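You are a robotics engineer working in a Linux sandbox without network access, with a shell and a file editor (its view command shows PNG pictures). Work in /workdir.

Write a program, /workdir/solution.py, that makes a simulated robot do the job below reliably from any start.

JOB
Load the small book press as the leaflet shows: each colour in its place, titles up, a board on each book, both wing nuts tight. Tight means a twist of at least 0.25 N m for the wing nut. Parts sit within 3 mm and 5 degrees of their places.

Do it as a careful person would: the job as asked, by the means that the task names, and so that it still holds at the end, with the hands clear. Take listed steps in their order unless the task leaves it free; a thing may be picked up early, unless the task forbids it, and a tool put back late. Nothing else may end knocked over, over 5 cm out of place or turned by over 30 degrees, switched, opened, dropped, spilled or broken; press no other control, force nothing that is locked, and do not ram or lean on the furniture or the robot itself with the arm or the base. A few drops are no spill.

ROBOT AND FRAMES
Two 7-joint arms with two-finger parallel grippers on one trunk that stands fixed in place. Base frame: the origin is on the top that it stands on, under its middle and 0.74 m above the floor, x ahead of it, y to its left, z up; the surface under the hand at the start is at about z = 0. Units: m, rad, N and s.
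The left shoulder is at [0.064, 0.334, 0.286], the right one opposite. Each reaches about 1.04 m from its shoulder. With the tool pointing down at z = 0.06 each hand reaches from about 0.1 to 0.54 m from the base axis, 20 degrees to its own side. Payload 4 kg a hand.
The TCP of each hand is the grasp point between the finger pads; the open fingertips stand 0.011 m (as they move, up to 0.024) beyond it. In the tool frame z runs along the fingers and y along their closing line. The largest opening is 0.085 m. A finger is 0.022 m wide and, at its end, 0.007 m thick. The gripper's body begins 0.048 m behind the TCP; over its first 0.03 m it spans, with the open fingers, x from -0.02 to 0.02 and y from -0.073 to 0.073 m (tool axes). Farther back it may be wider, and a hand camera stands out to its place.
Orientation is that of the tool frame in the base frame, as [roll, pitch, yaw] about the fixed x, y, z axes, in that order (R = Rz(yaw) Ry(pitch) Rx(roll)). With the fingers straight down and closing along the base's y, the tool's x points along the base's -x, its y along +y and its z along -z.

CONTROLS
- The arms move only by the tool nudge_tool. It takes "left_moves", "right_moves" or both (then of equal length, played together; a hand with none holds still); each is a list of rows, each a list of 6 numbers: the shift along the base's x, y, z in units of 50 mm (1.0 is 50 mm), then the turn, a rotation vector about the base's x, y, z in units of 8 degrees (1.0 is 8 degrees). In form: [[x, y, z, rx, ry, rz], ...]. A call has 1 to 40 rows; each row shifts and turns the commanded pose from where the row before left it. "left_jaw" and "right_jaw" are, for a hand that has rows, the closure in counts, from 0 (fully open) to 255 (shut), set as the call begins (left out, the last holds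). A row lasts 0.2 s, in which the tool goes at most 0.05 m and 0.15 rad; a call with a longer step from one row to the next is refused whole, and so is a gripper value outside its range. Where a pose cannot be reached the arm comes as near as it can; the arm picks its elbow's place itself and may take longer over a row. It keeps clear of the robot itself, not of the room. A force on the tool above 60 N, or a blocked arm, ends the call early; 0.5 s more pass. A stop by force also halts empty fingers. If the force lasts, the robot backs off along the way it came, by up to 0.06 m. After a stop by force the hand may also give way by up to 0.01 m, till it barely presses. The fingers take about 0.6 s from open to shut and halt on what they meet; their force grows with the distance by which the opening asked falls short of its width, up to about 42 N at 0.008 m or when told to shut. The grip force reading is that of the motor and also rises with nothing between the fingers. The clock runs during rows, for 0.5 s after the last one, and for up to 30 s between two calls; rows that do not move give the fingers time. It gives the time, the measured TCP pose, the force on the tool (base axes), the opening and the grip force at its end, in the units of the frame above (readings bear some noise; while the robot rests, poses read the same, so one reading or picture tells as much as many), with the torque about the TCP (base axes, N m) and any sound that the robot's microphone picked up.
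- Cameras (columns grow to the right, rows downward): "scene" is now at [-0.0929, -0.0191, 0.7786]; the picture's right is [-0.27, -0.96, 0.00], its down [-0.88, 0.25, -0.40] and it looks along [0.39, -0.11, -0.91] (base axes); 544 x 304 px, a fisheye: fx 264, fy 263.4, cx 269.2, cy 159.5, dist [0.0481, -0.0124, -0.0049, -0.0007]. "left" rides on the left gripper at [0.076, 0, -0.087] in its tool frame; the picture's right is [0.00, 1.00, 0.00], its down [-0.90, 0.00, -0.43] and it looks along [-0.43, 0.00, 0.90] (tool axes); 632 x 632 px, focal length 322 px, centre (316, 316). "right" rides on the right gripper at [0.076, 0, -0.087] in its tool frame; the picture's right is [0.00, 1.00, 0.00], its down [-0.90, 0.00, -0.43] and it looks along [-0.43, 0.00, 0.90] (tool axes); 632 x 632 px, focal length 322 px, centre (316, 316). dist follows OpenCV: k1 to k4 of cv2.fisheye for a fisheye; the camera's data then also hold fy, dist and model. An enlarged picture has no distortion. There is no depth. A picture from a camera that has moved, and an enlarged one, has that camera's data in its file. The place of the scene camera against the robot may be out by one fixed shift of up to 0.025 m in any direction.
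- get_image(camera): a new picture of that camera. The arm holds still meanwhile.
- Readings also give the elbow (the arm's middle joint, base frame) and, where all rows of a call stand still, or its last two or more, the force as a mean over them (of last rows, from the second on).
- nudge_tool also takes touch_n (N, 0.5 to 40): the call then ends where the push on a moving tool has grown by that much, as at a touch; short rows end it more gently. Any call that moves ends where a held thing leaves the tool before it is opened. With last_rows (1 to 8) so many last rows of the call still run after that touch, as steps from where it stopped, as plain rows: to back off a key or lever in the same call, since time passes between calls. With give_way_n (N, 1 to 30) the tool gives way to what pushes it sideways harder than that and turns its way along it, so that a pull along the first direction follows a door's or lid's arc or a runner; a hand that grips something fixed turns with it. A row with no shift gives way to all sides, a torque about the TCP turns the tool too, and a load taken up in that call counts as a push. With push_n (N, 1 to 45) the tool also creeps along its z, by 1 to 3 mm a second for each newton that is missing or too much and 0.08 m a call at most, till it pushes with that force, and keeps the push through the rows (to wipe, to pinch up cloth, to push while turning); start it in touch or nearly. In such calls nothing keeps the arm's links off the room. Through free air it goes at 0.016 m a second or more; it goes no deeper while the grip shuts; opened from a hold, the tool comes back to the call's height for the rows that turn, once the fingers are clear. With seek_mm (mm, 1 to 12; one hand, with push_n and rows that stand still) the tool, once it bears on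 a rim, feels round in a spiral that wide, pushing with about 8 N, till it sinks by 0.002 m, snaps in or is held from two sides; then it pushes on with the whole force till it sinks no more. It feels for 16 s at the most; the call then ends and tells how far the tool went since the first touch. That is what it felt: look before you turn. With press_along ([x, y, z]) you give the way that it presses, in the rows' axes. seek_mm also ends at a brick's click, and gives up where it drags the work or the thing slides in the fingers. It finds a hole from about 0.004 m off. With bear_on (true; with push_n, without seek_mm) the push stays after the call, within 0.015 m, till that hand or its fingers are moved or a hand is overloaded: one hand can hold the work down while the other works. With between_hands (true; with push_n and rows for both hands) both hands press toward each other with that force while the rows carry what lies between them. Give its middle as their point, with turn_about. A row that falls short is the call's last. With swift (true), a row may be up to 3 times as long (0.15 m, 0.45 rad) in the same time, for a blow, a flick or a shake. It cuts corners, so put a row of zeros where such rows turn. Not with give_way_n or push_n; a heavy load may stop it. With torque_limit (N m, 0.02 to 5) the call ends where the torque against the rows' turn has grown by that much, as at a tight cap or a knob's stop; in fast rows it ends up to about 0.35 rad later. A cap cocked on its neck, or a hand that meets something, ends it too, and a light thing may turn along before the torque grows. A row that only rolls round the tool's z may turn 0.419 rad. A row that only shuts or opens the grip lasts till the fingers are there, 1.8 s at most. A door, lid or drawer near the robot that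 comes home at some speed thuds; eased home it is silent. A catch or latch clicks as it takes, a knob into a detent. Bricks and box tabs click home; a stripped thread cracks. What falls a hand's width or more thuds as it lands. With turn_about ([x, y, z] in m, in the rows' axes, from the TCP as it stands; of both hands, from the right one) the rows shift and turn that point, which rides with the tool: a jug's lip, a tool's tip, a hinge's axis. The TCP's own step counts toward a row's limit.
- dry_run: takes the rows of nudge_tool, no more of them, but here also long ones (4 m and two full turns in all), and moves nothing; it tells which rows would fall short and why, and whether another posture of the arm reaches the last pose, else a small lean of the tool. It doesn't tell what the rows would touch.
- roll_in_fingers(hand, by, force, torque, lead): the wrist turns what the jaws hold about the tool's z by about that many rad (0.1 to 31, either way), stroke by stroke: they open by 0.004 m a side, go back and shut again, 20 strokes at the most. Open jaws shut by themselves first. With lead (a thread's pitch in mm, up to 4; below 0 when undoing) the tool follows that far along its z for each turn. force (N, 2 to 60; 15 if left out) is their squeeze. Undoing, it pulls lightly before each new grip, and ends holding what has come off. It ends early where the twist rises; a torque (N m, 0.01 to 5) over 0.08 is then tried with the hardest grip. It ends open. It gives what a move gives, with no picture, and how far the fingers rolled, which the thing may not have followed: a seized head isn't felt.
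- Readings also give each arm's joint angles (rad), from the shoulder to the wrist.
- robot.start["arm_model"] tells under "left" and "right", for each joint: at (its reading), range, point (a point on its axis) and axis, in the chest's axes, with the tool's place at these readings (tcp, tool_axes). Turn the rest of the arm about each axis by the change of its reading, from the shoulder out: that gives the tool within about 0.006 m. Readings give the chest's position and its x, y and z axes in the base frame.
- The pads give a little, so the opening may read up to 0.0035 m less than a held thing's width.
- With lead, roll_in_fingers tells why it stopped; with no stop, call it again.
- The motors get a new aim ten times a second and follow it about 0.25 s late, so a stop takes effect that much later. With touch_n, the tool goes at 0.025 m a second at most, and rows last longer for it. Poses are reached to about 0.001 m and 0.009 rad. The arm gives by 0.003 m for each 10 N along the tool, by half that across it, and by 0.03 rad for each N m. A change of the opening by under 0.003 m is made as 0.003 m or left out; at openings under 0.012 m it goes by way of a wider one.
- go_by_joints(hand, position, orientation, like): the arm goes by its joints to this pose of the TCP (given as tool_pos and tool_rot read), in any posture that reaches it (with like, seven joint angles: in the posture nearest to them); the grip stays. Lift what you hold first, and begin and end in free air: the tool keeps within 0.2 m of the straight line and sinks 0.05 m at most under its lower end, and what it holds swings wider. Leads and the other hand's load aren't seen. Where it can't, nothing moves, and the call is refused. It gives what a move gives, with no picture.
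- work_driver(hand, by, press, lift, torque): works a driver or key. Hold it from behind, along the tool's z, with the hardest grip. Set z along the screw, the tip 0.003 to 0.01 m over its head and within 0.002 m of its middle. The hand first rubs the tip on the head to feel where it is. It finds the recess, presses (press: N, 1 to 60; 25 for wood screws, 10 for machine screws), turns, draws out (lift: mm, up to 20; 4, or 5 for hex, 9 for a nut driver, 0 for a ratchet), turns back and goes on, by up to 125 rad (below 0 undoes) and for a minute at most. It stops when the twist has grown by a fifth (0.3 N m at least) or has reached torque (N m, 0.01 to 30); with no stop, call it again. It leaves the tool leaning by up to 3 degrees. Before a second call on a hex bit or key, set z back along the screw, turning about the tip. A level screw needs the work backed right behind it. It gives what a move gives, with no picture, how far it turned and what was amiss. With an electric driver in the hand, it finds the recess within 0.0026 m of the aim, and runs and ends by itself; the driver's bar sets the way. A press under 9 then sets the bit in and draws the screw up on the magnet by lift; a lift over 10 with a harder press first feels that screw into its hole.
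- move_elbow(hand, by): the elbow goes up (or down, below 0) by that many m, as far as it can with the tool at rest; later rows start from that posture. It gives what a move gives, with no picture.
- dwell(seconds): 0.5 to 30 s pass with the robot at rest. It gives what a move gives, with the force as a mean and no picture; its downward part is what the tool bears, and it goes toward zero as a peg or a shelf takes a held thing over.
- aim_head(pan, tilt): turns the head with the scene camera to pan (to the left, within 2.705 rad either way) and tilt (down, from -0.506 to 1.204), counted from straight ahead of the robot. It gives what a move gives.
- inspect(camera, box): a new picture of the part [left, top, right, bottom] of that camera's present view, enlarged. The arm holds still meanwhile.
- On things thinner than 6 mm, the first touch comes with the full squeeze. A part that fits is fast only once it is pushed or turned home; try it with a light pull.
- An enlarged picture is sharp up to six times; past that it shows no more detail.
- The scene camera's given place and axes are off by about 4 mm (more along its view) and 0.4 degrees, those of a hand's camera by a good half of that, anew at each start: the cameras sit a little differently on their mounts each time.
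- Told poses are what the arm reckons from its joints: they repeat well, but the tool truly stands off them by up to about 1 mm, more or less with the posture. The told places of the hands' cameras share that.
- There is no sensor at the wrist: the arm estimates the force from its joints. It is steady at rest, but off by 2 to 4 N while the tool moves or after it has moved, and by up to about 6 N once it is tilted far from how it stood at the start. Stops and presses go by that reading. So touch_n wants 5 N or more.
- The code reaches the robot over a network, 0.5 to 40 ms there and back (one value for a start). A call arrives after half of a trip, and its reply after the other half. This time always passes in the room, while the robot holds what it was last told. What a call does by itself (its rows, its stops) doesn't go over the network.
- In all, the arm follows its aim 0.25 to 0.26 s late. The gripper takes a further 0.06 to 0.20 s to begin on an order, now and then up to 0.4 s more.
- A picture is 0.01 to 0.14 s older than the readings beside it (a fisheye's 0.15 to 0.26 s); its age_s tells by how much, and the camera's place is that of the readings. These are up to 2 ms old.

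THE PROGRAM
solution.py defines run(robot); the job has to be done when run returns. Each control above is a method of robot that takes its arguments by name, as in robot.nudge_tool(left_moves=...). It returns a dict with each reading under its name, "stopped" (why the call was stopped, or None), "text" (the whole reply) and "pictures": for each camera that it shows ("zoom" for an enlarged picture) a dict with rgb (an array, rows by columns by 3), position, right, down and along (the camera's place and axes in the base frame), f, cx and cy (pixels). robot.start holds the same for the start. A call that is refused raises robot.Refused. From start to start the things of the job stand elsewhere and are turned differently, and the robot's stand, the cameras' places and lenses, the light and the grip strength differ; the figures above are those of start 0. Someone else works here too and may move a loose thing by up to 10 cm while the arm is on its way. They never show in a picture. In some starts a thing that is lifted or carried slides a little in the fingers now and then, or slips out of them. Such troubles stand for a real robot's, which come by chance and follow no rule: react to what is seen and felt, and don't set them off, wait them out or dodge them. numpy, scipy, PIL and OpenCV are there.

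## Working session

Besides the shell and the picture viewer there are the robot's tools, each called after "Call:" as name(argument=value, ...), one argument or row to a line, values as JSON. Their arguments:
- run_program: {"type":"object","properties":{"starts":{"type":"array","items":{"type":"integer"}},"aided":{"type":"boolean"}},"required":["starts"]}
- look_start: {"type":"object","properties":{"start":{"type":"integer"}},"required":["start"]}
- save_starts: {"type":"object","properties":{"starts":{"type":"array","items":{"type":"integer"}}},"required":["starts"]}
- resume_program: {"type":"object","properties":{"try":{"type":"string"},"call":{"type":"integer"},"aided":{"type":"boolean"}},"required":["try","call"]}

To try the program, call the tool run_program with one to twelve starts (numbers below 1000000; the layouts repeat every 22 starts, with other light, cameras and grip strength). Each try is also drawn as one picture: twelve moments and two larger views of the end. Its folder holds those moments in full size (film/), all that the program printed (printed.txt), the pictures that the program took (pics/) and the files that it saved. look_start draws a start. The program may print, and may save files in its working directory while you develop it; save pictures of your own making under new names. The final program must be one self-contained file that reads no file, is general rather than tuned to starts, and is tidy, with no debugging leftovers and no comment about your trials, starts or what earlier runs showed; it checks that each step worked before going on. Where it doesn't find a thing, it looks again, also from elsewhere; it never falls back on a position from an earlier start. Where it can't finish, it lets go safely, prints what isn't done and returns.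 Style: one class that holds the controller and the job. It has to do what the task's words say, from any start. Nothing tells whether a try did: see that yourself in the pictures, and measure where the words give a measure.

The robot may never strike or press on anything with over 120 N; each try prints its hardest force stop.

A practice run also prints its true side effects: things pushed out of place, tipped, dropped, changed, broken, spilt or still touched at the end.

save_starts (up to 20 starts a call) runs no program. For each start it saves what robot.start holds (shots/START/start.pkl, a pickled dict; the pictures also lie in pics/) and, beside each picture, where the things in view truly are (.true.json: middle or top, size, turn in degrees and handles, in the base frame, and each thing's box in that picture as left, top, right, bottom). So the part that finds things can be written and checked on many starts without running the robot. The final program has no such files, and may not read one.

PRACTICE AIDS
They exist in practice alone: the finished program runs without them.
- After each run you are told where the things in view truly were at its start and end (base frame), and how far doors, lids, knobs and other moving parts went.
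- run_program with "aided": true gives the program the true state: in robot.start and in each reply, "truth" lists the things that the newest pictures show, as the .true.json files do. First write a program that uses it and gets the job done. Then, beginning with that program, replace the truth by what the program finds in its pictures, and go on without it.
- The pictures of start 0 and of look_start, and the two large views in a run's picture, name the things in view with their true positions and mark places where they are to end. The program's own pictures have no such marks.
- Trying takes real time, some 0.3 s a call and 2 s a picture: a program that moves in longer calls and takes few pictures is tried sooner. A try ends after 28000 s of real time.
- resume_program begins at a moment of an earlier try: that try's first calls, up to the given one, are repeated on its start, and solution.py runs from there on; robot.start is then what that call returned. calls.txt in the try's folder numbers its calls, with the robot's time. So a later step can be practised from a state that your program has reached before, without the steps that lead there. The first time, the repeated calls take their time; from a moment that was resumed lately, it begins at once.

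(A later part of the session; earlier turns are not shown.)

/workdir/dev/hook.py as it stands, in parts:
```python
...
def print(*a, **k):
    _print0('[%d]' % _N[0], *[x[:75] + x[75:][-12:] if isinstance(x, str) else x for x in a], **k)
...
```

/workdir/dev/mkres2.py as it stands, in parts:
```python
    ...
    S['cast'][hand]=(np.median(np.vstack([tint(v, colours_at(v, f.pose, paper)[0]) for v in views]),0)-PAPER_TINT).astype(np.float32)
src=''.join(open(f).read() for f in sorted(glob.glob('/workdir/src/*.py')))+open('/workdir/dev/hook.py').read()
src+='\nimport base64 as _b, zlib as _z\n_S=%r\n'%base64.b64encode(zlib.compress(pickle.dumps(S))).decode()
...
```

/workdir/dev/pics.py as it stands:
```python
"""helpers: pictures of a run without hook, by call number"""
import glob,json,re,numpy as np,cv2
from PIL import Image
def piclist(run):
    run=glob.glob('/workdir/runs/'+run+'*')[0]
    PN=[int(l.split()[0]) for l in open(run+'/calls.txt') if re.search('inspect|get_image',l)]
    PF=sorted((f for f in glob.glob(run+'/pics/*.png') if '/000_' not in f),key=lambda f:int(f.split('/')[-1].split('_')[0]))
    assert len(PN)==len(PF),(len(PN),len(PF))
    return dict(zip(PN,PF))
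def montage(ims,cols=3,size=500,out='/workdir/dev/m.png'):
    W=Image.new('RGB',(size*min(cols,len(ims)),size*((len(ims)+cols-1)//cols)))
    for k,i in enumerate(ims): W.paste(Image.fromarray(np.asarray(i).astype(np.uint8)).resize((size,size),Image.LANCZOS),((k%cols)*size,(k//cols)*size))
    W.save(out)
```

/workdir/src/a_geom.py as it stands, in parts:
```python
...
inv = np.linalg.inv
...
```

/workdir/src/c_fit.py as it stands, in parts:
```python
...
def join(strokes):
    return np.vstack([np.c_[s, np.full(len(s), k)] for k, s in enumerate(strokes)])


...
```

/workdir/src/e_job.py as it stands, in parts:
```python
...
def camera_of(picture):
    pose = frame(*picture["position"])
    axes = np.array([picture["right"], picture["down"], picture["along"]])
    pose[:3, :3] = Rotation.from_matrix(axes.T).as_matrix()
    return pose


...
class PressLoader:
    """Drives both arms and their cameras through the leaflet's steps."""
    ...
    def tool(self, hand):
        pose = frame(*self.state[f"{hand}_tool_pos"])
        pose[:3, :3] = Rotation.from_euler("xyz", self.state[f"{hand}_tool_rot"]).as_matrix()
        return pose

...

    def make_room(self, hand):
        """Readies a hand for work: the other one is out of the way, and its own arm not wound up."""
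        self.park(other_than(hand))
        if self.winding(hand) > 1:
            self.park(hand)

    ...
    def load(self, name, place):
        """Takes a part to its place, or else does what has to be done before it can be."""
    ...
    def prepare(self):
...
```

Call:
run_program(
  starts=[144,145,146,147,148,149,150,151,152,153,154,155],
)

```text
start 144: the program ran to its end; ended at 1251 s after 671 calls; force stops 0; side effects: none; picture: runs/073_start144/film.png
truly, at the start (base frame, m): small book press middle [0.322, -0.137, 0.066], turned -144.0 degrees; miniature book middle [0.352, 0.161, 0.011], turned -89.0 degrees; pressing board middle [0.272, -0.328, 0.009], turned -92.0 degrees; miniature book middle [0.256, 0.245, 0.011], turned -94.0 degrees; pressing board middle [0.272, -0.41, 0.009], turned -89.0 degrees; miniature book middle [0.253, 0.081, 0.011], turned -90.0 degrees; pressing board middle [0.272, -0.492, 0.009], turned -87.0 degrees; miniature book middle [0.351, 0.079, 0.011], turned -89.0 degrees; pressing board middle [0.37, -0.328, 0.009], turned -92.0 degrees; miniature book middle [0.254, 0.163, 0.011], turned -94.0 degrees; pressing board middle [0.37, -0.41, 0.009], turned -89.0 degrees; miniature book middle [0.354, 0.243, 0.011], turned -90.0 degrees; pressing board middle [0.37, -0.492, 0.009], turned -87.0 degrees; press beam middle [0.453, -0.41, 0.013], turned -90.0 degrees; steel collar middle [0.433, 0.184, 0.009], turned -91.0 degrees; steel collar middle [0.432, 0.134, 0.009], turned -91.0 degrees
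truly, at the end (base frame, m): small book press middle [0.322, -0.137, 0.066], turned -144.0 degrees; miniature book middle [0.356, -0.113, 0.029], turned -144.0 degrees; pressing board middle [0.287, -0.161, 0.04], turned 36.0 degrees; pressing board middle [0.355, -0.113, 0.086], turned 36.0 degrees; miniature book middle [0.357, -0.112, 0.052], turned -144.0 degrees; pressing board middle [0.288, -0.162, 0.086], turned 36.0 degrees; miniature book middle [0.288, -0.162, 0.052], turned -144.0 degrees; pressing board middle [0.356, -0.113, 0.04], turned 36.0 degrees; miniature book middle [0.356, -0.112, 0.075], turned -144.0 degrees; pressing board middle [0.356, -0.112, 0.063], turned 36.0 degrees; miniature book middle [0.288, -0.162, 0.075], turned -144.0 degrees; pressing board middle [0.288, -0.162, 0.063], turned 36.0 degrees; press beam middle [0.322, -0.137, 0.1], turned 36.0 degrees; steel collar middle [0.239, -0.198, 0.113], turned -145.0 degrees; steel collar middle [0.405, -0.078, 0.113], turned -115.0 degrees; wing nut middle [0.239, -0.197, 0.129], turned -98.0 degrees
Setback: the yellow is not where it was seen.
The press is loaded and both wing nuts are tight.

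start 145: the program ran to its end; ended at 1127 s after 632 calls; force stops 0; side effects: none; picture: runs/073_start145/film.png
truly, at the start (base frame, m): small book press middle [0.375, -0.134, 0.066], turned -86.0 degrees; miniature book middle [0.356, 0.157, 0.011], turned -86.0 degrees; pressing board middle [0.26, -0.333, 0.009], turned -96.0 degrees; miniature book middle [0.255, 0.235, 0.011], turned -91.0 degrees; pressing board middle [0.255, -0.415, 0.009], turned -93.0 degrees; miniature book middle [0.261, 0.071, 0.011], turned -87.0 degrees; pressing board middle [0.249, -0.497, 0.009], turned -91.0 degrees; miniature book middle [0.359, 0.075, 0.011], turned -86.0 degrees; pressing board middle [0.358, -0.34, 0.009], turned -96.0 degrees; miniature book middle [0.258, 0.153, 0.011], turned -91.0 degrees; pressing board middle [0.353, -0.421, 0.009], turned -93.0 degrees; miniature book middle [0.353, 0.239, 0.011], turned -87.0 degrees; pressing board middle [0.347, -0.503, 0.009], turned -91.0 degrees; press beam middle [0.435, -0.427, 0.013], turned -94.0 degrees; steel collar middle [0.435, 0.184, 0.009], turned -88.0 degrees; steel collar middle [0.437, 0.134, 0.009], turned -88.0 degrees
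truly, at the end (base frame, m): small book press middle [0.374, -0.134, 0.066], turned -86.0 degrees; miniature book middle [0.372, -0.092, 0.029], turned -86.0 degrees; pressing board middle [0.377, -0.177, 0.063], turned -86.0 degrees; miniature book middle [0.377, -0.176, 0.029], turned -87.0 degrees; pressing board middle [0.373, -0.091, 0.086], turned -86.0 degrees; miniature book middle [0.372, -0.091, 0.052], turned -86.0 degrees; pressing board middle [0.378, -0.176, 0.086], turned -87.0 degrees; miniature book middle [0.377, -0.176, 0.052], turned -87.0 degrees; pressing board middle [0.376, -0.175, 0.04], turned -87.0 degrees; miniature book middle [0.372, -0.091, 0.075], turned -86.0 degrees; pressing board middle [0.373, -0.092, 0.063], turned -86.0 degrees; miniature book middle [0.377, -0.176, 0.075], turned -87.0 degrees; pressing board middle [0.372, -0.091, 0.04], turned -86.0 degrees; press beam middle [0.375, -0.135, 0.1], turned 94.0 degrees; steel collar middle [0.381, -0.235, 0.113], turned -114.0 degrees; wing nut middle [0.368, -0.032, 0.13], turned 136.0 degrees
The press is loaded and both wing nuts are tight.

start 146: the program ran to its end; ended at 1330 s after 740 calls; force stops 0; side effects: none; picture: runs/073_start146/film.png
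truly, at the start (base frame, m): small book press middle [0.311, -0.128, 0.066], turned -30.0 degrees; miniature book middle [0.361, 0.161, 0.011], turned -91.0 degrees; pressing board middle [0.261, -0.322, 0.009], turned -97.0 degrees; miniature book middle [0.267, 0.247, 0.011], turned -96.0 degrees; pressing board middle [0.254, -0.404, 0.009], turned -94.0 degrees; miniature book middle [0.26, 0.084, 0.011], turned -92.0 degrees; pressing board middle [0.247, -0.486, 0.009], turned -92.0 degrees; miniature book middle [0.357, 0.079, 0.011], turned -91.0 degrees; pressing board middle [0.358, -0.33, 0.009], turned -97.0 degrees; miniature book middle [0.263, 0.166, 0.011], turned -96.0 degrees; pressing board middle [0.351, -0.412, 0.009], turned -94.0 degrees; miniature book middle [0.365, 0.243, 0.011], turned -92.0 degrees; pressing board middle [0.345, -0.494, 0.009], turned -92.0 degrees; press beam middle [0.434, -0.419, 0.013], turned -95.0 degrees; steel collar middle [0.442, 0.183, 0.009], turned -93.0 degrees; steel collar middle [0.44, 0.133, 0.009], turned -93.0 degrees
truly, at the end (base frame, m): small book press middle [0.311, -0.128, 0.066], turned -30.0 degrees; miniature book middle [0.274, -0.107, 0.029], turned -30.0 degrees; pressing board middle [0.347, -0.149, 0.063], turned -29.0 degrees; miniature book middle [0.347, -0.149, 0.029], turned -30.0 degrees; pressing board middle [0.347, -0.149, 0.04], turned -29.0 degrees; miniature book middle [0.274, -0.107, 0.052], turned -30.0 degrees; pressing board middle [0.274, -0.107, 0.04], turned -29.0 degrees; miniature book middle [0.347, -0.15, 0.052], turned -30.0 degrees; pressing board middle [0.274, -0.107, 0.063], turned -29.0 degrees; miniature book middle [0.275, -0.107, 0.075], turned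 -30.0 degrees; pressing board middle [0.348, -0.149, 0.086], turned -29.0 degrees; miniature book middle [0.347, -0.15, 0.075], turned -30.0 degrees; pressing board middle [0.274, -0.107, 0.086], turned -30.0 degrees; press beam middle [0.311, -0.127, 0.099], turned -30.0 degrees; steel collar middle [0.399, -0.179, 0.113], turned -123.0 degrees; steel collar middle [0.222, -0.078, 0.113], turned -122.0 degrees
Setback: the left hand did not get to its aim (stopped in row 6 (left hand): the held thing left the tool; the commanded pose is now the measured one).
Setback: the left hand did not get to its aim (stopped in row 4 (left hand): the held thing left the tool; the commanded pose is now the measured one).
The press is loaded and both wing nuts are tight.

start 147: the program ran to its end; ended at 1171 s after 641 calls; force stops 0; side effects: none; picture: runs/073_start147/film.png
truly, at the start (base frame, m): small book press middle [0.329, -0.069, 0.066], turned 25.0 degrees; miniature book middle [0.351, 0.202, 0.011], turned -88.0 degrees; pressing board middle [0.26, -0.281, 0.009], turned -95.0 degrees; miniature book middle [0.254, 0.284, 0.011], turned -93.0 degrees; pressing board middle [0.256, -0.363, 0.009], turned -92.0 degrees; miniature book middle [0.253, 0.12, 0.011], turned -89.0 degrees; pressing board middle [0.252, -0.445, 0.009], turned -90.0 degrees; miniature book middle [0.351, 0.12, 0.011], turned -88.0 degrees; pressing board middle [0.358, -0.286, 0.009], turned -95.0 degrees; miniature book middle [0.253, 0.202, 0.011], turned -93.0 degrees; pressing board middle [0.354, -0.368, 0.009], turned -92.0 degrees; miniature book middle [0.352, 0.284, 0.011], turned -89.0 degrees; pressing board middle [0.35, -0.45, 0.009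], turned -90.0 degrees; press beam middle [0.437, -0.372, 0.013], turned -93.0 degrees; steel collar middle [0.432, 0.226, 0.009], turned -90.0 degrees; steel collar middle [0.431, 0.176, 0.009], turned -90.0 degrees
truly, at the end (base frame, m): small book press middle [0.329, -0.069, 0.066], turned 25.0 degrees; miniature book middle [0.291, -0.087, 0.029], turned 25.0 degrees; pressing board middle [0.368, -0.051, 0.063], turned 25.0 degrees; miniature book middle [0.366, -0.05, 0.029], turned 25.0 degrees; pressing board middle [0.367, -0.049, 0.086], turned 25.0 degrees; miniature book middle [0.291, -0.087, 0.052], turned 25.0 degrees; pressing board middle [0.291, -0.086, 0.086], turned 25.0 degrees; miniature book middle [0.368, -0.051, 0.052], turned 24.0 degrees; pressing board middle [0.291, -0.086, 0.04], turned 25.0 degrees; miniature book middle [0.292, -0.086, 0.075], turned 25.0 degrees; pressing board middle [0.367, -0.05, 0.04], turned 25.0 degrees; miniature book middle [0.368, -0.051, 0.075], turned 25.0 degrees; pressing board middle [0.292, -0.086, 0.063], turned 25.0 degrees; press beam middle [0.329, -0.067, 0.1], turned 25.0 degrees; steel collar middle [0.236, -0.111, 0.113], turned -125.0 degrees; steel collar middle [0.422, -0.026, 0.113], turned -95.0 degrees
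The press is loaded and both wing nuts are tight.

start 148: the program ran to its end; ended at 1130 s after 626 calls; force stops 0; side effects: none; picture: runs/073_start148/film.png
truly, at the start (base frame, m): small book press middle [0.372, -0.116, 0.066], turned -85.0 degrees; miniature book middle [0.37, 0.17, 0.011], turned -88.0 degrees; pressing board middle [0.255, -0.332, 0.009], turned -93.0 degrees; miniature book middle [0.272, 0.252, 0.011], turned -93.0 degrees; pressing board middle [0.253, -0.414, 0.009], turned -90.0 degrees; miniature book middle [0.272, 0.088, 0.011], turned -89.0 degrees; pressing board middle [0.251, -0.496, 0.009], turned -88.0 degrees; miniature book middle [0.37, 0.088, 0.011], turned -88.0 degrees; pressing board middle [0.353, -0.334, 0.009], turned -93.0 degrees; miniature book middle [0.272, 0.17, 0.011], turned -93.0 degrees; pressing board middle [0.351, -0.416, 0.009], turned -90.0 degrees; miniature book middle [0.37, 0.252, 0.011], turned -89.0 degrees; pressing board middle [0.349, -0.498, 0.009], turned -88.0 degrees; press beam middle [0.434, -0.418, 0.013], turned -91.0 degrees; steel collar middle [0.45, 0.195, 0.009], turned -90.0 degrees; steel collar middle [0.45, 0.145, 0.009], turned -90.0 degrees
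truly, at the end (base frame, m): small book press middle [0.372, -0.115, 0.066], turned -85.0 degrees; miniature book middle [0.369, -0.073, 0.029], turned -84.0 degrees; pressing board middle [0.378, -0.158, 0.063], turned -85.0 degrees; miniature book middle [0.377, -0.157, 0.029], turned -85.0 degrees; pressing board middle [0.37, -0.073, 0.086], turned -85.0 degrees; miniature book middle [0.369, -0.073, 0.052], turned -85.0 degrees; pressing board middle [0.377, -0.157, 0.086], turned -85.0 degrees; miniature book middle [0.377, -0.157, 0.052], turned -85.0 degrees; pressing board middle [0.37, -0.074, 0.063], turned -84.0 degrees; miniature book middle [0.369, -0.073, 0.075], turned -85.0 degrees; pressing board middle [0.377, -0.158, 0.04], turned -85.0 degrees; miniature book middle [0.376, -0.158, 0.075], turned -84.0 degrees; pressing board middle [0.369, -0.074, 0.04], turned -84.0 degrees; press beam middle [0.373, -0.115, 0.1], turned 95.0 degrees; steel collar middle [0.382, -0.218, 0.113], turned -115.0 degrees; wing nut middle [0.363, -0.014, 0.13], turned 134.0 degrees
The press is loaded and both wing nuts are tight.

start 149: the program ran to its end; ended at 1147 s after 633 calls; force stops 0; side effects: none; picture: runs/073_start149/film.png
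truly, at the start (base frame, m): small book press middle [0.353, -0.144, 0.066], turned -173.0 degrees; miniature book middle [0.35, 0.163, 0.011], turned -87.0 degrees; pressing board middle [0.258, -0.328, 0.009], turned -92.0 degrees; miniature book middle [0.251, 0.243, 0.011], turned -92.0 degrees; pressing board middle [0.259, -0.41, 0.009], turned -89.0 degrees; miniature book middle [0.253, 0.079, 0.011], turned -88.0 degrees; pressing board middle [0.259, -0.492, 0.009], turned -87.0 degrees; miniature book middle [0.351, 0.081, 0.011], turned -87.0 degrees; pressing board middle [0.356, -0.328, 0.009], turned -92.0 degrees; miniature book middle [0.252, 0.161, 0.011], turned -92.0 degrees; pressing board middle [0.357, -0.41, 0.009], turned -89.0 degrees; miniature book middle [0.349, 0.245, 0.011], turned -88.0 degrees; pressing board middle [0.357, -0.492, 0.009], turned -87.0 degrees; press beam middle [0.44, -0.41, 0.013], turned -90.0 degrees; steel collar middle [0.43, 0.189, 0.009], turned -89.0 degrees; steel collar middle [0.43, 0.139, 0.009], turned -89.0 degrees
truly, at the end (base frame, m): small book press middle [0.353, -0.144, 0.066], turned -173.0 degrees; miniature book middle [0.395, -0.138, 0.029], turned -172.0 degrees; pressing board middle [0.311, -0.149, 0.086], turned 7.0 degrees; pressing board middle [0.396, -0.138, 0.086], turned 7.0 degrees; miniature book middle [0.396, -0.138, 0.052], turned -173.0 degrees; pressing board middle [0.396, -0.138, 0.04], turned 7.0 degrees; miniature book middle [0.312, -0.15, 0.052], turned -173.0 degrees; pressing board middle [0.312, -0.149, 0.063], turned 7.0 degrees; miniature book middle [0.396, -0.138, 0.075], turned -173.0 degrees; pressing board middle [0.311, -0.15, 0.04], turned 7.0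 degrees; miniature book middle [0.312, -0.15, 0.075], turned -173.0 degrees; pressing board middle [0.395, -0.138, 0.063], turned 7.0 degrees; press beam middle [0.354, -0.143, 0.1], turned 7.0 degrees; steel collar middle [0.253, -0.157, 0.113], turned -142.0 degrees; wing nut middle [0.252, -0.157, 0.13], turned -45.0 degrees; wing nut middle [0.454, -0.131, 0.129], turned 64.0 degrees
The press is loaded and both wing nuts are tight.

start 150: the program ran to its end; ended at 1152 s after 625 calls; force stops 0; side effects: none; picture: runs/073_start150/film.png
truly, at the start (base frame, m): small book press middle [0.326, -0.156, 0.066], turned -164.0 degrees; miniature book middle [0.36, 0.155, 0.011], turned -89.0 degrees; pressing board middle [0.256, -0.329, 0.009], turned -89.0 degrees; miniature book middle [0.263, 0.238, 0.011], turned -94.0 degrees; pressing board middle [0.261, -0.411, 0.009], turned -86.0 degrees; miniature book middle [0.261, 0.074, 0.011], turned -90.0 degrees; pressing board middle [0.266, -0.493, 0.009], turned -84.0 degrees; miniature book middle [0.359, 0.073, 0.011], turned -89.0 degrees; pressing board middle [0.354, -0.323, 0.009], turned -89.0 degrees; miniature book middle [0.262, 0.156, 0.011], turned -94.0 degrees; pressing board middle [0.359, -0.405, 0.009], turned -86.0 degrees; miniature book middle [0.361, 0.237, 0.011], turned -90.0 degrees; pressing board middle [0.364, -0.487, 0.009], turned -84.0 degrees; press beam middle [0.441, -0.4, 0.013], turned -87.0 degrees; steel collar middle [0.44, 0.18, 0.009], turned -91.0 degrees; steel collar middle [0.44, 0.13, 0.009], turned -91.0 degrees
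truly, at the end (base frame, m): small book press middle [0.326, -0.156, 0.066], turned -164.0 degrees; miniature book middle [0.367, -0.146, 0.029], turned -164.0 degrees; pressing board middle [0.285, -0.167, 0.086], turned 16.0 degrees; pressing board middle [0.285, -0.168, 0.063], turned 16.0 degrees; miniature book middle [0.368, -0.145, 0.052], turned -164.0 degrees; pressing board middle [0.366, -0.145, 0.063], turned 16.0 degrees; miniature book middle [0.286, -0.168, 0.052], turned -164.0 degrees; pressing board middle [0.366, -0.145, 0.086], turned 16.0 degrees; miniature book middle [0.368, -0.145, 0.075], turned -165.0 degrees; pressing board middle [0.366, -0.145, 0.04], turned 16.0 degrees; miniature book middle [0.286, -0.167, 0.075], turned -164.0 degrees; pressing board middle [0.284, -0.168, 0.04], turned 16.0 degrees; press beam middle [0.326, -0.157, 0.1], turned 15.0 degrees; steel collar middle [0.228, -0.184, 0.113], turned -135.0 degrees; steel collar middle [0.425, -0.13, 0.113], turned -105.0 degrees; wing nut middle [0.228, -0.184, 0.13], turned -50.0 degrees
The press is loaded and both wing nuts are tight.

start 151: the program ran to its end; ended at 1518 s after 788 calls; force stops 0; side effects: none; picture: runs/073_start151/film.png
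truly, at the start (base frame, m): small book press middle [0.351, -0.144, 0.066], turned 177.0 degrees; miniature book middle [0.354, 0.151, 0.011], turned -86.0 degrees; pressing board middle [0.264, -0.324, 0.009], turned -98.0 degrees; miniature book middle [0.253, 0.229, 0.011], turned -91.0 degrees; pressing board middle [0.255, -0.406, 0.009], turned -95.0 degrees; miniature book middle [0.259, 0.065, 0.011], turned -87.0 degrees; pressing board middle [0.246, -0.487, 0.009], turned -93.0 degrees; miniature book middle [0.357, 0.069, 0.011], turned -86.0 degrees; pressing board middle [0.361, -0.335, 0.009], turned -98.0 degrees; miniature book middle [0.256, 0.147, 0.011], turned -91.0 degrees; pressing board middle [0.352, -0.416, 0.009], turned -95.0 degrees; miniature book middle [0.35, 0.233, 0.011], turned -87.0 degrees; pressing board middle [0.343, -0.498, 0.009], turned -93.0 degrees; press beam middle [0.435, -0.426, 0.013], turned -96.0 degrees; steel collar middle [0.433, 0.179, 0.009], turned -88.0 degrees; steel collar middle [0.435, 0.129, 0.009], turned -88.0 degrees
truly, at the end (base frame, m): small book press middle [0.352, -0.144, 0.066], turned 177.0 degrees; pressing board middle [0.309, -0.142, 0.063], turned -3.0 degrees; pressing board middle [0.394, -0.146, 0.086], turned -3.0 degrees; miniature book middle [0.394, -0.146, 0.052], turned 176.0 degrees; pressing board middle [0.31, -0.14, 0.086], turned -3.0 degrees; miniature book middle [0.309, -0.142, 0.052], turned 177.0 degrees; pressing board middle [0.394, -0.145, 0.04], turned -3.0 degrees; miniature book middle [0.394, -0.146, 0.075], turned 177.0 degrees; pressing board middle [0.394, -0.145, 0.063], turned -3.0 degrees; miniature book middle [0.309, -0.142, 0.075], turned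 177.0 degrees; press beam middle [0.352, -0.143, 0.1], turned -3.0 degrees; steel collar middle [0.25, -0.138, 0.113], turned -122.0 degrees; steel collar middle [0.453, -0.15, 0.113], turned -121.0 degrees; wing nut middle [0.453, -0.149, 0.13], turned 132.0 degrees; wing nut middle [0.25, -0.138, 0.129], turned 36.0 degrees; book tray middle [0.339, 0.15, 0.005], turned -88.0 degrees
Setback: the yellow is not where it was seen.
Setback: the left hand did not get to its aim (stopped in row 4 (left hand): the held thing left the tool; the commanded pose is now the measured one).
Setback: the left hand did not get to its aim (stopped in row 4 (left hand): the held thing left the tool; the commanded pose is now the measured one).
The press is loaded and both wing nuts are tight.

start 152: the program ran to its end; ended at 3942 s after 1473 calls; force stops 0; side effects: none; picture: runs/073_start152/film.png
truly, at the start (base frame, m): small book press middle [0.299, -0.121, 0.066], turned -155.0 degrees; miniature book middle [0.37, 0.17, 0.011], turned -88.0 degrees; pressing board middle [0.266, -0.304, 0.009], turned -95.0 degrees; miniature book middle [0.272, 0.252, 0.011], turned -93.0 degrees; pressing board middle [0.261, -0.385, 0.009], turned -92.0 degrees; miniature book middle [0.272, 0.088, 0.011], turned -89.0 degrees; pressing board middle [0.257, -0.467, 0.009], turned -90.0 degrees; miniature book middle [0.37, 0.088, 0.011], turned -88.0 degrees; pressing board middle [0.363, -0.308, 0.009], turned -95.0 degrees; miniature book middle [0.272, 0.17, 0.011], turned -93.0 degrees; pressing board middle [0.359, -0.39, 0.009], turned -92.0 degrees; miniature book middle [0.37, 0.252, 0.011], turned -89.0 degrees; pressing board middle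 [0.355, -0.472, 0.009], turned -90.0 degrees; press beam middle [0.442, -0.395, 0.013], turned -93.0 degrees; steel collar middle [0.45, 0.195, 0.009], turned -90.0 degrees; steel collar middle [0.45, 0.145, 0.009], turned -90.0 degrees
truly, at the end (base frame, m): small book press middle [0.299, -0.121, 0.066], turned -155.0 degrees; miniature book middle [0.338, -0.104, 0.029], turned -155.0 degrees; pressing board middle [0.337, -0.103, 0.063], turned 25.0 degrees; miniature book middle [0.261, -0.139, 0.029], turned -155.0 degrees; pressing board middle [0.262, -0.139, 0.063], turned 25.0 degrees; miniature book middle [0.338, -0.104, 0.052], turned -156.0 degrees; pressing board middle [0.338, -0.104, 0.086], turned 25.0 degrees; miniature book middle [0.261, -0.139, 0.052], turned -155.0 degrees; pressing board middle [0.261, -0.139, 0.04], turned 25.0 degrees; pressing board middle [0.338, -0.104, 0.04], turned 24.0 degrees; miniature book middle [0.261, -0.138, 0.075], turned -155.0 degrees; pressing board middle [0.261, -0.138, 0.086], turned 25.0 degrees; press beam middle [0.299, -0.12, 0.099], turned 25.0 degrees; steel collar middle [0.206, -0.164, 0.113], turned -125.0 degrees; wing nut middle [0.392, -0.078, 0.133], turned 112.0 degrees; wing nut middle [0.498, 0.061, 0.021], turned 57.0 degrees
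Setback: the left hand did not get to its aim (stopped in row 5 (left hand): the held thing left the tool; the commanded pose is now the measured one).
Setback: the right hand did not get to its aim (stopped in row 5 (right hand): the held thing left the tool; the commanded pose is now the measured one).
Setback: the left hand did not get to its aim (stopped in row 6 (left hand): the held thing left the tool; the commanded pose is now the measured one).
Setback: the nut is nowhere to be seen.
Setback: the nut is nowhere to be seen.
Setback: the nut is nowhere to be seen.
Setback: the nut is not where it was seen.
Setback: the nut is nowhere to be seen.
Setback: the nut is nowhere to be seen.
Not done: load the nut, tighten the wing nuts.

start 153: the program ran to its end; ended at 1267 s after 700 calls; force stops 0; side effects: none; picture: runs/073_start153/film.png
truly, at the start (base frame, m): small book press middle [0.313, -0.1, 0.066], turned -162.0 degrees; miniature book middle [0.357, 0.157, 0.011], turned -85.0 degrees; pressing board middle [0.272, -0.328, 0.009], turned -92.0 degrees; miniature book middle [0.254, 0.233, 0.011], turned -90.0 degrees; pressing board middle [0.272, -0.41, 0.009], turned -89.0 degrees; miniature book middle [0.264, 0.07, 0.011], turned -86.0 degrees; pressing board middle [0.272, -0.492, 0.009], turned -87.0 degrees; miniature book middle [0.362, 0.076, 0.011], turned -85.0 degrees; pressing board middle [0.37, -0.328, 0.009], turned -92.0 degrees; miniature book middle [0.259, 0.151, 0.011], turned -90.0 degrees; pressing board middle [0.37, -0.41, 0.009], turned -89.0 degrees; miniature book middle [0.352, 0.239, 0.011], turned -86.0 degrees; pressing board middle [0.37, -0.492, 0.009], turned -87.0 degrees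; press beam middle [0.453, -0.41, 0.013], turned -90.0 degrees; steel collar middle [0.435, 0.187, 0.009], turned -87.0 degrees; steel collar middle [0.438, 0.137, 0.009], turned -87.0 degrees
truly, at the end (base frame, m): small book press middle [0.313, -0.1, 0.066], turned -162.0 degrees; miniature book middle [0.353, -0.087, 0.029], turned -162.0 degrees; pressing board middle [0.354, -0.087, 0.04], turned 18.0 degrees; pressing board middle [0.275, -0.112, 0.086], turned 17.0 degrees; miniature book middle [0.354, -0.086, 0.052], turned -162.0 degrees; pressing board middle [0.353, -0.086, 0.063], turned 18.0 degrees; miniature book middle [0.274, -0.113, 0.052], turned -163.0 degrees; pressing board middle [0.273, -0.113, 0.04], turned 18.0 degrees; miniature book middle [0.355, -0.087, 0.075], turned -162.0 degrees; pressing board middle [0.274, -0.114, 0.063], turned 18.0 degrees; miniature book middle [0.274, -0.113, 0.075], turned -162.0 degrees; pressing board middle [0.354, -0.087, 0.086], turned 18.0 degrees; press beam middle [0.312, -0.099, 0.1], turned 18.0 degrees; steel collar middle [0.216, -0.132, 0.113], turned -133.0 degrees; wing nut middle [0.41, -0.068, 0.129], turned 73.0 degrees; wing nut middle [0.216, -0.131, 0.13], turned -49.0 degrees
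Setback: the yellow is not where it was seen.
The press is loaded and both wing nuts are tight.

start 154: the program ran to its end; ended at 1139 s after 636 calls; force stops 0; side effects: none; picture: runs/073_start154/film.png
truly, at the start (base frame, m): small book press middle [0.363, -0.128, 0.066], turned -91.0 degrees; miniature book middle [0.37, 0.17, 0.011], turned -88.0 degrees; pressing board middle [0.272, -0.328, 0.009], turned -92.0 degrees; miniature book middle [0.272, 0.252, 0.011], turned -93.0 degrees; pressing board middle [0.272, -0.41, 0.009], turned -89.0 degrees; miniature book middle [0.272, 0.088, 0.011], turned -89.0 degrees; pressing board middle [0.272, -0.492, 0.009], turned -87.0 degrees; miniature book middle [0.37, 0.088, 0.011], turned -88.0 degrees; pressing board middle [0.37, -0.328, 0.009], turned -92.0 degrees; miniature book middle [0.272, 0.17, 0.011], turned -93.0 degrees; pressing board middle [0.37, -0.41, 0.009], turned -89.0 degrees; miniature book middle [0.37, 0.252, 0.011], turned -89.0 degrees; pressing board middle [0.37, -0.492, 0.009], turned -87.0 degrees; press beam middle [0.453, -0.41, 0.013], turned -90.0 degrees; steel collar middle [0.45, 0.195, 0.009], turned -90.0 degrees; steel collar middle [0.45, 0.145, 0.009], turned -90.0 degrees
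truly, at the end (base frame, m): small book press middle [0.362, -0.128, 0.066], turned -91.0 degrees; miniature book middle [0.363, -0.086, 0.029], turned -91.0 degrees; pressing board middle [0.364, -0.086, 0.04], turned -91.0 degrees; miniature book middle [0.362, -0.171, 0.029], turned -92.0 degrees; pressing board middle [0.364, -0.086, 0.086], turned -91.0 degrees; miniature book middle [0.364, -0.086, 0.052], turned -91.0 degrees; pressing board middle [0.363, -0.17, 0.086], turned -91.0 degrees; miniature book middle [0.363, -0.17, 0.052], turned -91.0 degrees; pressing board middle [0.362, -0.17, 0.04], turned -91.0 degrees; miniature book middle [0.364, -0.086, 0.075], turned -92.0 degrees; pressing board middle [0.365, -0.086, 0.063], turned -91.0 degrees; miniature book middle [0.362, -0.17, 0.075], turned -91.0 degrees; pressing board middle [0.363, -0.171, 0.063], turned -91.0 degrees; press beam middle [0.363, -0.129, 0.1], turned 89.0 degrees; steel collar middle [0.361, -0.23, 0.113], turned -121.0 degrees; wing nut middle [0.365, -0.026, 0.13], turned 124.0 degrees
The press is loaded and both wing nuts are tight.

start 155: the program ran to its end; ended at 1139 s after 646 calls; force stops 0; side effects: none; picture: runs/073_start155/film.png
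truly, at the start (base frame, m): small book press middle [0.328, -0.129, 0.066], turned -129.0 degrees; miniature book middle [0.37, 0.17, 0.011], turned -88.0 degrees; pressing board middle [0.272, -0.328, 0.009], turned -92.0 degrees; miniature book middle [0.272, 0.252, 0.011], turned -93.0 degrees; pressing board middle [0.272, -0.41, 0.009], turned -89.0 degrees; miniature book middle [0.272, 0.088, 0.011], turned -89.0 degrees; pressing board middle [0.272, -0.492, 0.009], turned -87.0 degrees; miniature book middle [0.37, 0.088, 0.011], turned -88.0 degrees; pressing board middle [0.37, -0.328, 0.009], turned -92.0 degrees; miniature book middle [0.272, 0.17, 0.011], turned -93.0 degrees; pressing board middle [0.37, -0.41, 0.009], turned -89.0 degrees; miniature book middle [0.37, 0.252, 0.011], turned -89.0 degrees; pressing board middle [0.37, -0.492, 0.009], turned -87.0 degrees; press beam middle [0.453, -0.41, 0.013], turned -90.0 degrees; steel collar middle [0.45, 0.195, 0.009], turned -90.0 degrees; steel collar middle [0.45, 0.145, 0.009], turned -90.0 degrees
truly, at the end (base frame, m): small book press middle [0.328, -0.129, 0.066], turned -129.0 degrees; miniature book middle [0.355, -0.095, 0.029], turned -129.0 degrees; pressing board middle [0.302, -0.161, 0.04], turned -129.0 degrees; miniature book middle [0.302, -0.161, 0.029], turned -129.0 degrees; pressing board middle [0.355, -0.097, 0.086], turned -130.0 degrees; miniature book middle [0.355, -0.095, 0.052], turned -129.0 degrees; pressing board middle [0.302, -0.161, 0.086], turned -129.0 degrees; miniature book middle [0.303, -0.161, 0.052], turned -129.0 degrees; pressing board middle [0.355, -0.095, 0.04], turned -129.0 degrees; miniature book middle [0.355, -0.096, 0.075], turned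 -129.0 degrees; pressing board middle [0.302, -0.162, 0.063], turned -129.0 degrees; miniature book middle [0.302, -0.161, 0.075], turned -129.0 degrees; pressing board middle [0.355, -0.095, 0.063], turned -129.0 degrees; press beam middle [0.328, -0.13, 0.1], turned 51.0 degrees; steel collar middle [0.264, -0.208, 0.113], turned -129.0 degrees; wing nut middle [0.392, -0.05, 0.13], turned -170.0 degrees
The press is loaded and both wing nuts are tight.
```

```bash
cd /workdir && md5sum solution.py && cat runs/073_start152/printed.txt && ls runs/073_start152 runs/073_start152/film && wc -l runs/073_start152/calls.txt && head -5 runs/073_start152/calls.txt | cut -c1-200
```

```text
3ba4d6f485853cd1b01ab2e3c9056bbb  solution.py
Setback: the left hand did not get to its aim (stopped in row 5 (left hand): the held thing left the tool; the commanded pose is now the measured one).
Setback: the right hand did not get to its aim (stopped in row 5 (right hand): the held thing left the tool; the commanded pose is now the measured one).
Setback: the left hand did not get to its aim (stopped in row 6 (left hand): the held thing left the tool; the commanded pose is now the measured one).
Setback: the nut is nowhere to be seen.
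Setback: the nut is nowhere to be seen.
Setback: the nut is nowhere to be seen.
Setback: the nut is not where it was seen.
Setback: the nut is nowhere to be seen.
Setback: the nut is nowhere to be seen.
Not done: load the nut, tighten the wing nuts.
runs/073_start152:
calls.txt
film
film.png
pics
printed.txt
solution.py

runs/073_start152/film:
00_0s.png
01_82s.png
02_194s.png
03_316s.png
04_610s.png
05_939s.png
06_1295s.png
07_1794s.png
08_2476s.png
09_2901s.png
10_3397s.png
11_3942s.png
1473 runs/073_start152/calls.txt
1 6.5 s nudge_tool
2 13.1 s nudge_tool
3 13.1 s get_image
4 15.0 s nudge_tool
5 21.5 s nudge_tool
```

View /workdir/runs/073_start152/film.png

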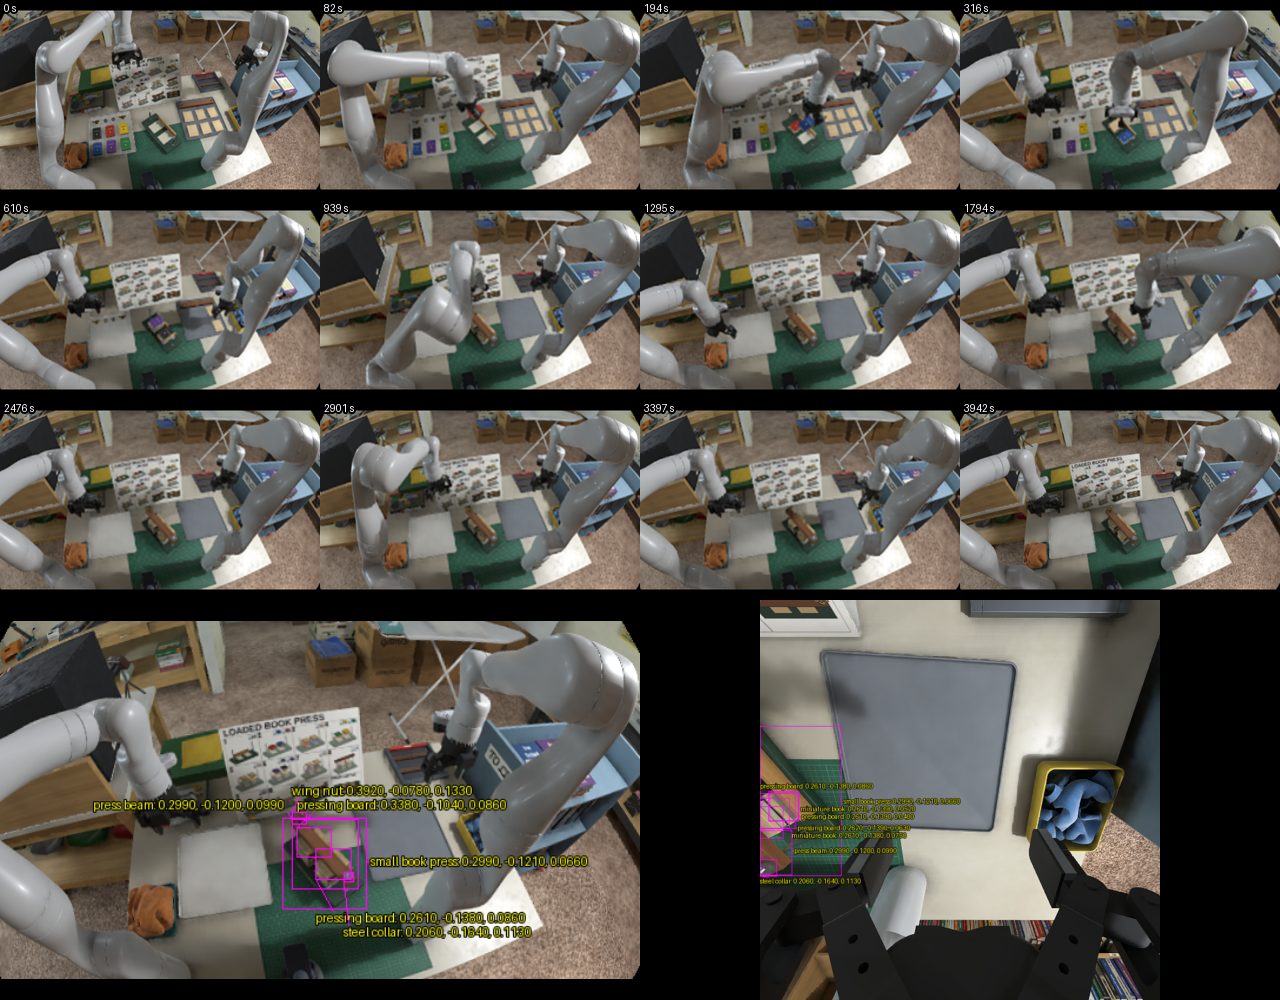

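```bash
cd /workdir && python - <<'E'
import sys,json; sys.path.insert(0,'dev')
from pics import *
P=piclist('073_start152')
X=np.array([0.498,0.061,0.021])
out=[]
for n,f in P.items():
    if n<480: continue
    j=json.load(open(f.replace('.png','.json')))
    d=X-j['position']; z=d@j['along']
    if z<=0: continue
    u=j['cx']+j['f']*(d@j['right'])/z; v=j['cy']+j['f']*(d@j['down'])/z
    im=Image.open(f); 
    if 20<u<im.size[0]-20 and 20<v<im.size[1]-20: out.append((n,f,u,v,j['f']/z,np.round(j['position'],3)))
print(len(out))
for o in out[:24]: print(o[0],o[1][-14:],round(o[2]),round(o[3]),'px/mm %.2f'%(o[4]/1000),o[5])
ims=[]
for n,f,u,v,s,p in out[:18]:
    h=0.06*s
    im=np.array(Image.open(f).convert('RGB').crop((int(u-h),int(v-h),int(u+h),int(v+h))).resize((300,300),Image.LANCZOS))
    cv2.putText(im,str(n),(5,20),0,0.7,(255,0,255),2); ims.append(im)
montage(ims,6,300)
E
```

```text
149
528 s/580_zoom.png 220 435 px/mm 1.50 [0.363 0.044 0.278]
530 s/582_zoom.png 324 296 px/mm 1.68 [0.533 0.033 0.278]
532 s/584_zoom.png 393 404 px/mm 1.61 [0.451 0.179 0.278]
534 s/586_zoom.png 338 430 px/mm 6.96 [0.538 0.113 0.277]
536 s/588_zoom.png 370 253 px/mm 7.10 [ 0.445 -0.025  0.278]
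538 s/591_zoom.png 250 284 px/mm 6.92 [0.538 0.094 0.278]
540 s/593_zoom.png 351 302 px/mm 6.57 [ 0.443 -0.039  0.277]
542 s/595_zoom.png 598 525 px/mm 1.18 [ 0.202 -0.115  0.277]
549 s/602_left.png 504 59 px/mm 1.27 [0.426 0.207 0.337]
551 s/604_zoom.png 270 279 px/mm 6.00 [0.426 0.208 0.337]
552 s/605_zoom.png 186 260 px/mm 5.58 [0.426 0.208 0.337]
553 s/606_zoom.png 357 288 px/mm 6.18 [0.426 0.208 0.337]
554 s/607_zoom.png 401 288 px/mm 6.18 [0.426 0.208 0.337]
555 s/608_zoom.png 135 271 px/mm 5.83 [0.426 0.208 0.337]
557 s/610_zoom.png 189 415 px/mm 1.53 [0.366 0.062 0.277]
559 s/612_zoom.png 370 278 px/mm 1.73 [0.534 0.062 0.279]
561 s/614_zoom.png 372 448 px/mm 1.54 [0.447 0.206 0.276]
563 s/617_zoom.png 279 291 px/mm 7.45 [0.538 0.093 0.277]
565 s/619_zoom.png 301 348 px/mm 6.92 [ 0.443 -0.039  0.278]
567 s/621_zoom.png 145 555 px/mm 1.38 [0.264 0.075 0.277]
569 s/623_zoom.png 226 108 px/mm 1.97 [0.429 0.049 0.278]
571 s/625_zoom.png 565 434 px/mm 1.58 [0.362 0.206 0.277]
573 s/627_zoom.png 391 497 px/mm 1.53 [ 0.358 -0.062  0.278]
575 s/629_zoom.png 168 417 px/mm 1.45 [ 0.52  -0.104  0.278]
```

View /workdir/dev/m.png

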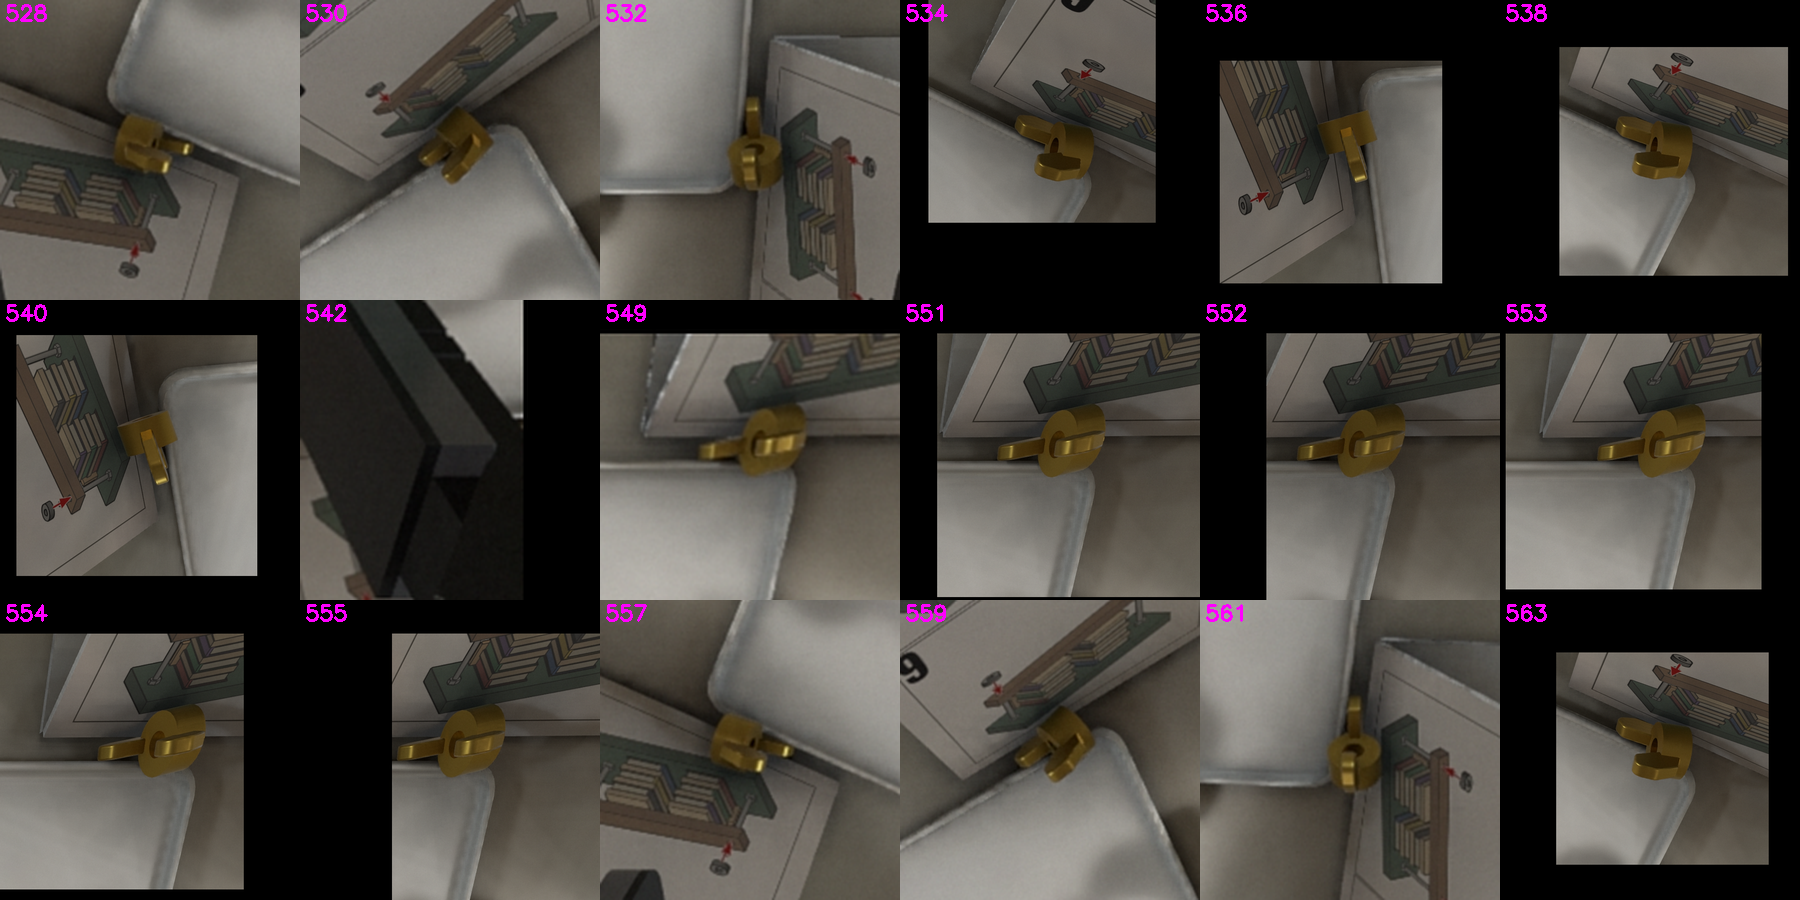

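Call:
save_starts(
  starts=[152],
)

```text
shots/152: start.pkl, pics/000_scene.true.json, pics/000_right.true.json, pics/000_left.true.json
```

```bash
cd /workdir && sed -n 515,530p runs/073_start152/calls.txt; cat > dev/offstate.py <<'E'
"""offline rebuild of the program's state from the pictures of a run without hook"""
import sys,json,pickle,types,glob
sys.path.insert(0,'/workdir/dev')
from pics import *
def module():
    m=types.ModuleType('sol'); exec(''.join(open(f).read() for f in sorted(glob.glob('/workdir/src/*.py'))),m.__dict__); return m
class Fake:
    Refused=KeyError
    def __init__(s,m,run,start):
        s.m=m; s.P=piclist(run); s.start=pickle.load(open('/workdir/shots/%d/start.pkl'%start,'rb')); s.queue=sorted(s.P)
    def picture(s,camera):
        n=s.queue.pop(0); f=s.P[n]; j=json.load(open(f.replace('.png','.json'))); j['rgb']=np.array(Image.open(f).convert('RGB'))
        t=s.m.camera_of(j)@np.linalg.inv(s.x.mount[camera])
        s.x.state={**s.x.state,camera+'_tool_pos':t[:3,3],camera+'_tool_rot':s.m.Rotation.from_matrix(t[:3,:3]).as_euler('xyz')}
        return j
    def get_image(s,camera): return {'pictures':{camera:s.picture(camera)}}
    def inspect(s,camera,box): return {'pictures':{'zoom':s.picture(camera)}}
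def build(m,run,start):
    r=Fake(m,run,start); x=m.PressLoader(r); r.x=x
    x.travel=x.park=x.make_room=lambda *a,**k:None
    return r,x
def state(x): return {k:v for k,v in vars(x).items() if k not in('robot','state','lens','travel','park','make_room')}
E
sleep 5; python - <<'E'
import sys; sys.path.insert(0,'/workdir/dev')
from offstate import *
m=module(); r,x=build(m,'073_start152',152)
x.prepare(); print(r.queue[0],len(x.loose),x.area,x.press['left'][:3,3])
x.loaded=x.todo[:-1]; x.todo=x.todo[-1:]; x.loose=[]
pickle.dump(state(x),open('/workdir/dev/s152.pkl','wb'))
E
```

```text
515 938.7 s dry_run
516 941.2 s nudge_tool
517 942.1 s nudge_tool
518 946.4 s nudge_tool
519 946.4 s inspect
520 947.4 s nudge_tool
521 951.7 s nudge_tool
522 951.7 s inspect
523 953.2 s nudge_tool
524 954.6 s nudge_tool
525 956.2 s nudge_tool
526 957.3 s nudge_tool
527 961.0 s nudge_tool
528 961.0 s inspect
529 965.7 s nudge_tool
530 965.7 s inspect
47 17 (array([ 0.25655481, -0.47215102]), array([0.45037953, 0.25455933])) [ 2.99038425e-01 -1.21556886e-01  2.35069202e-04]
```

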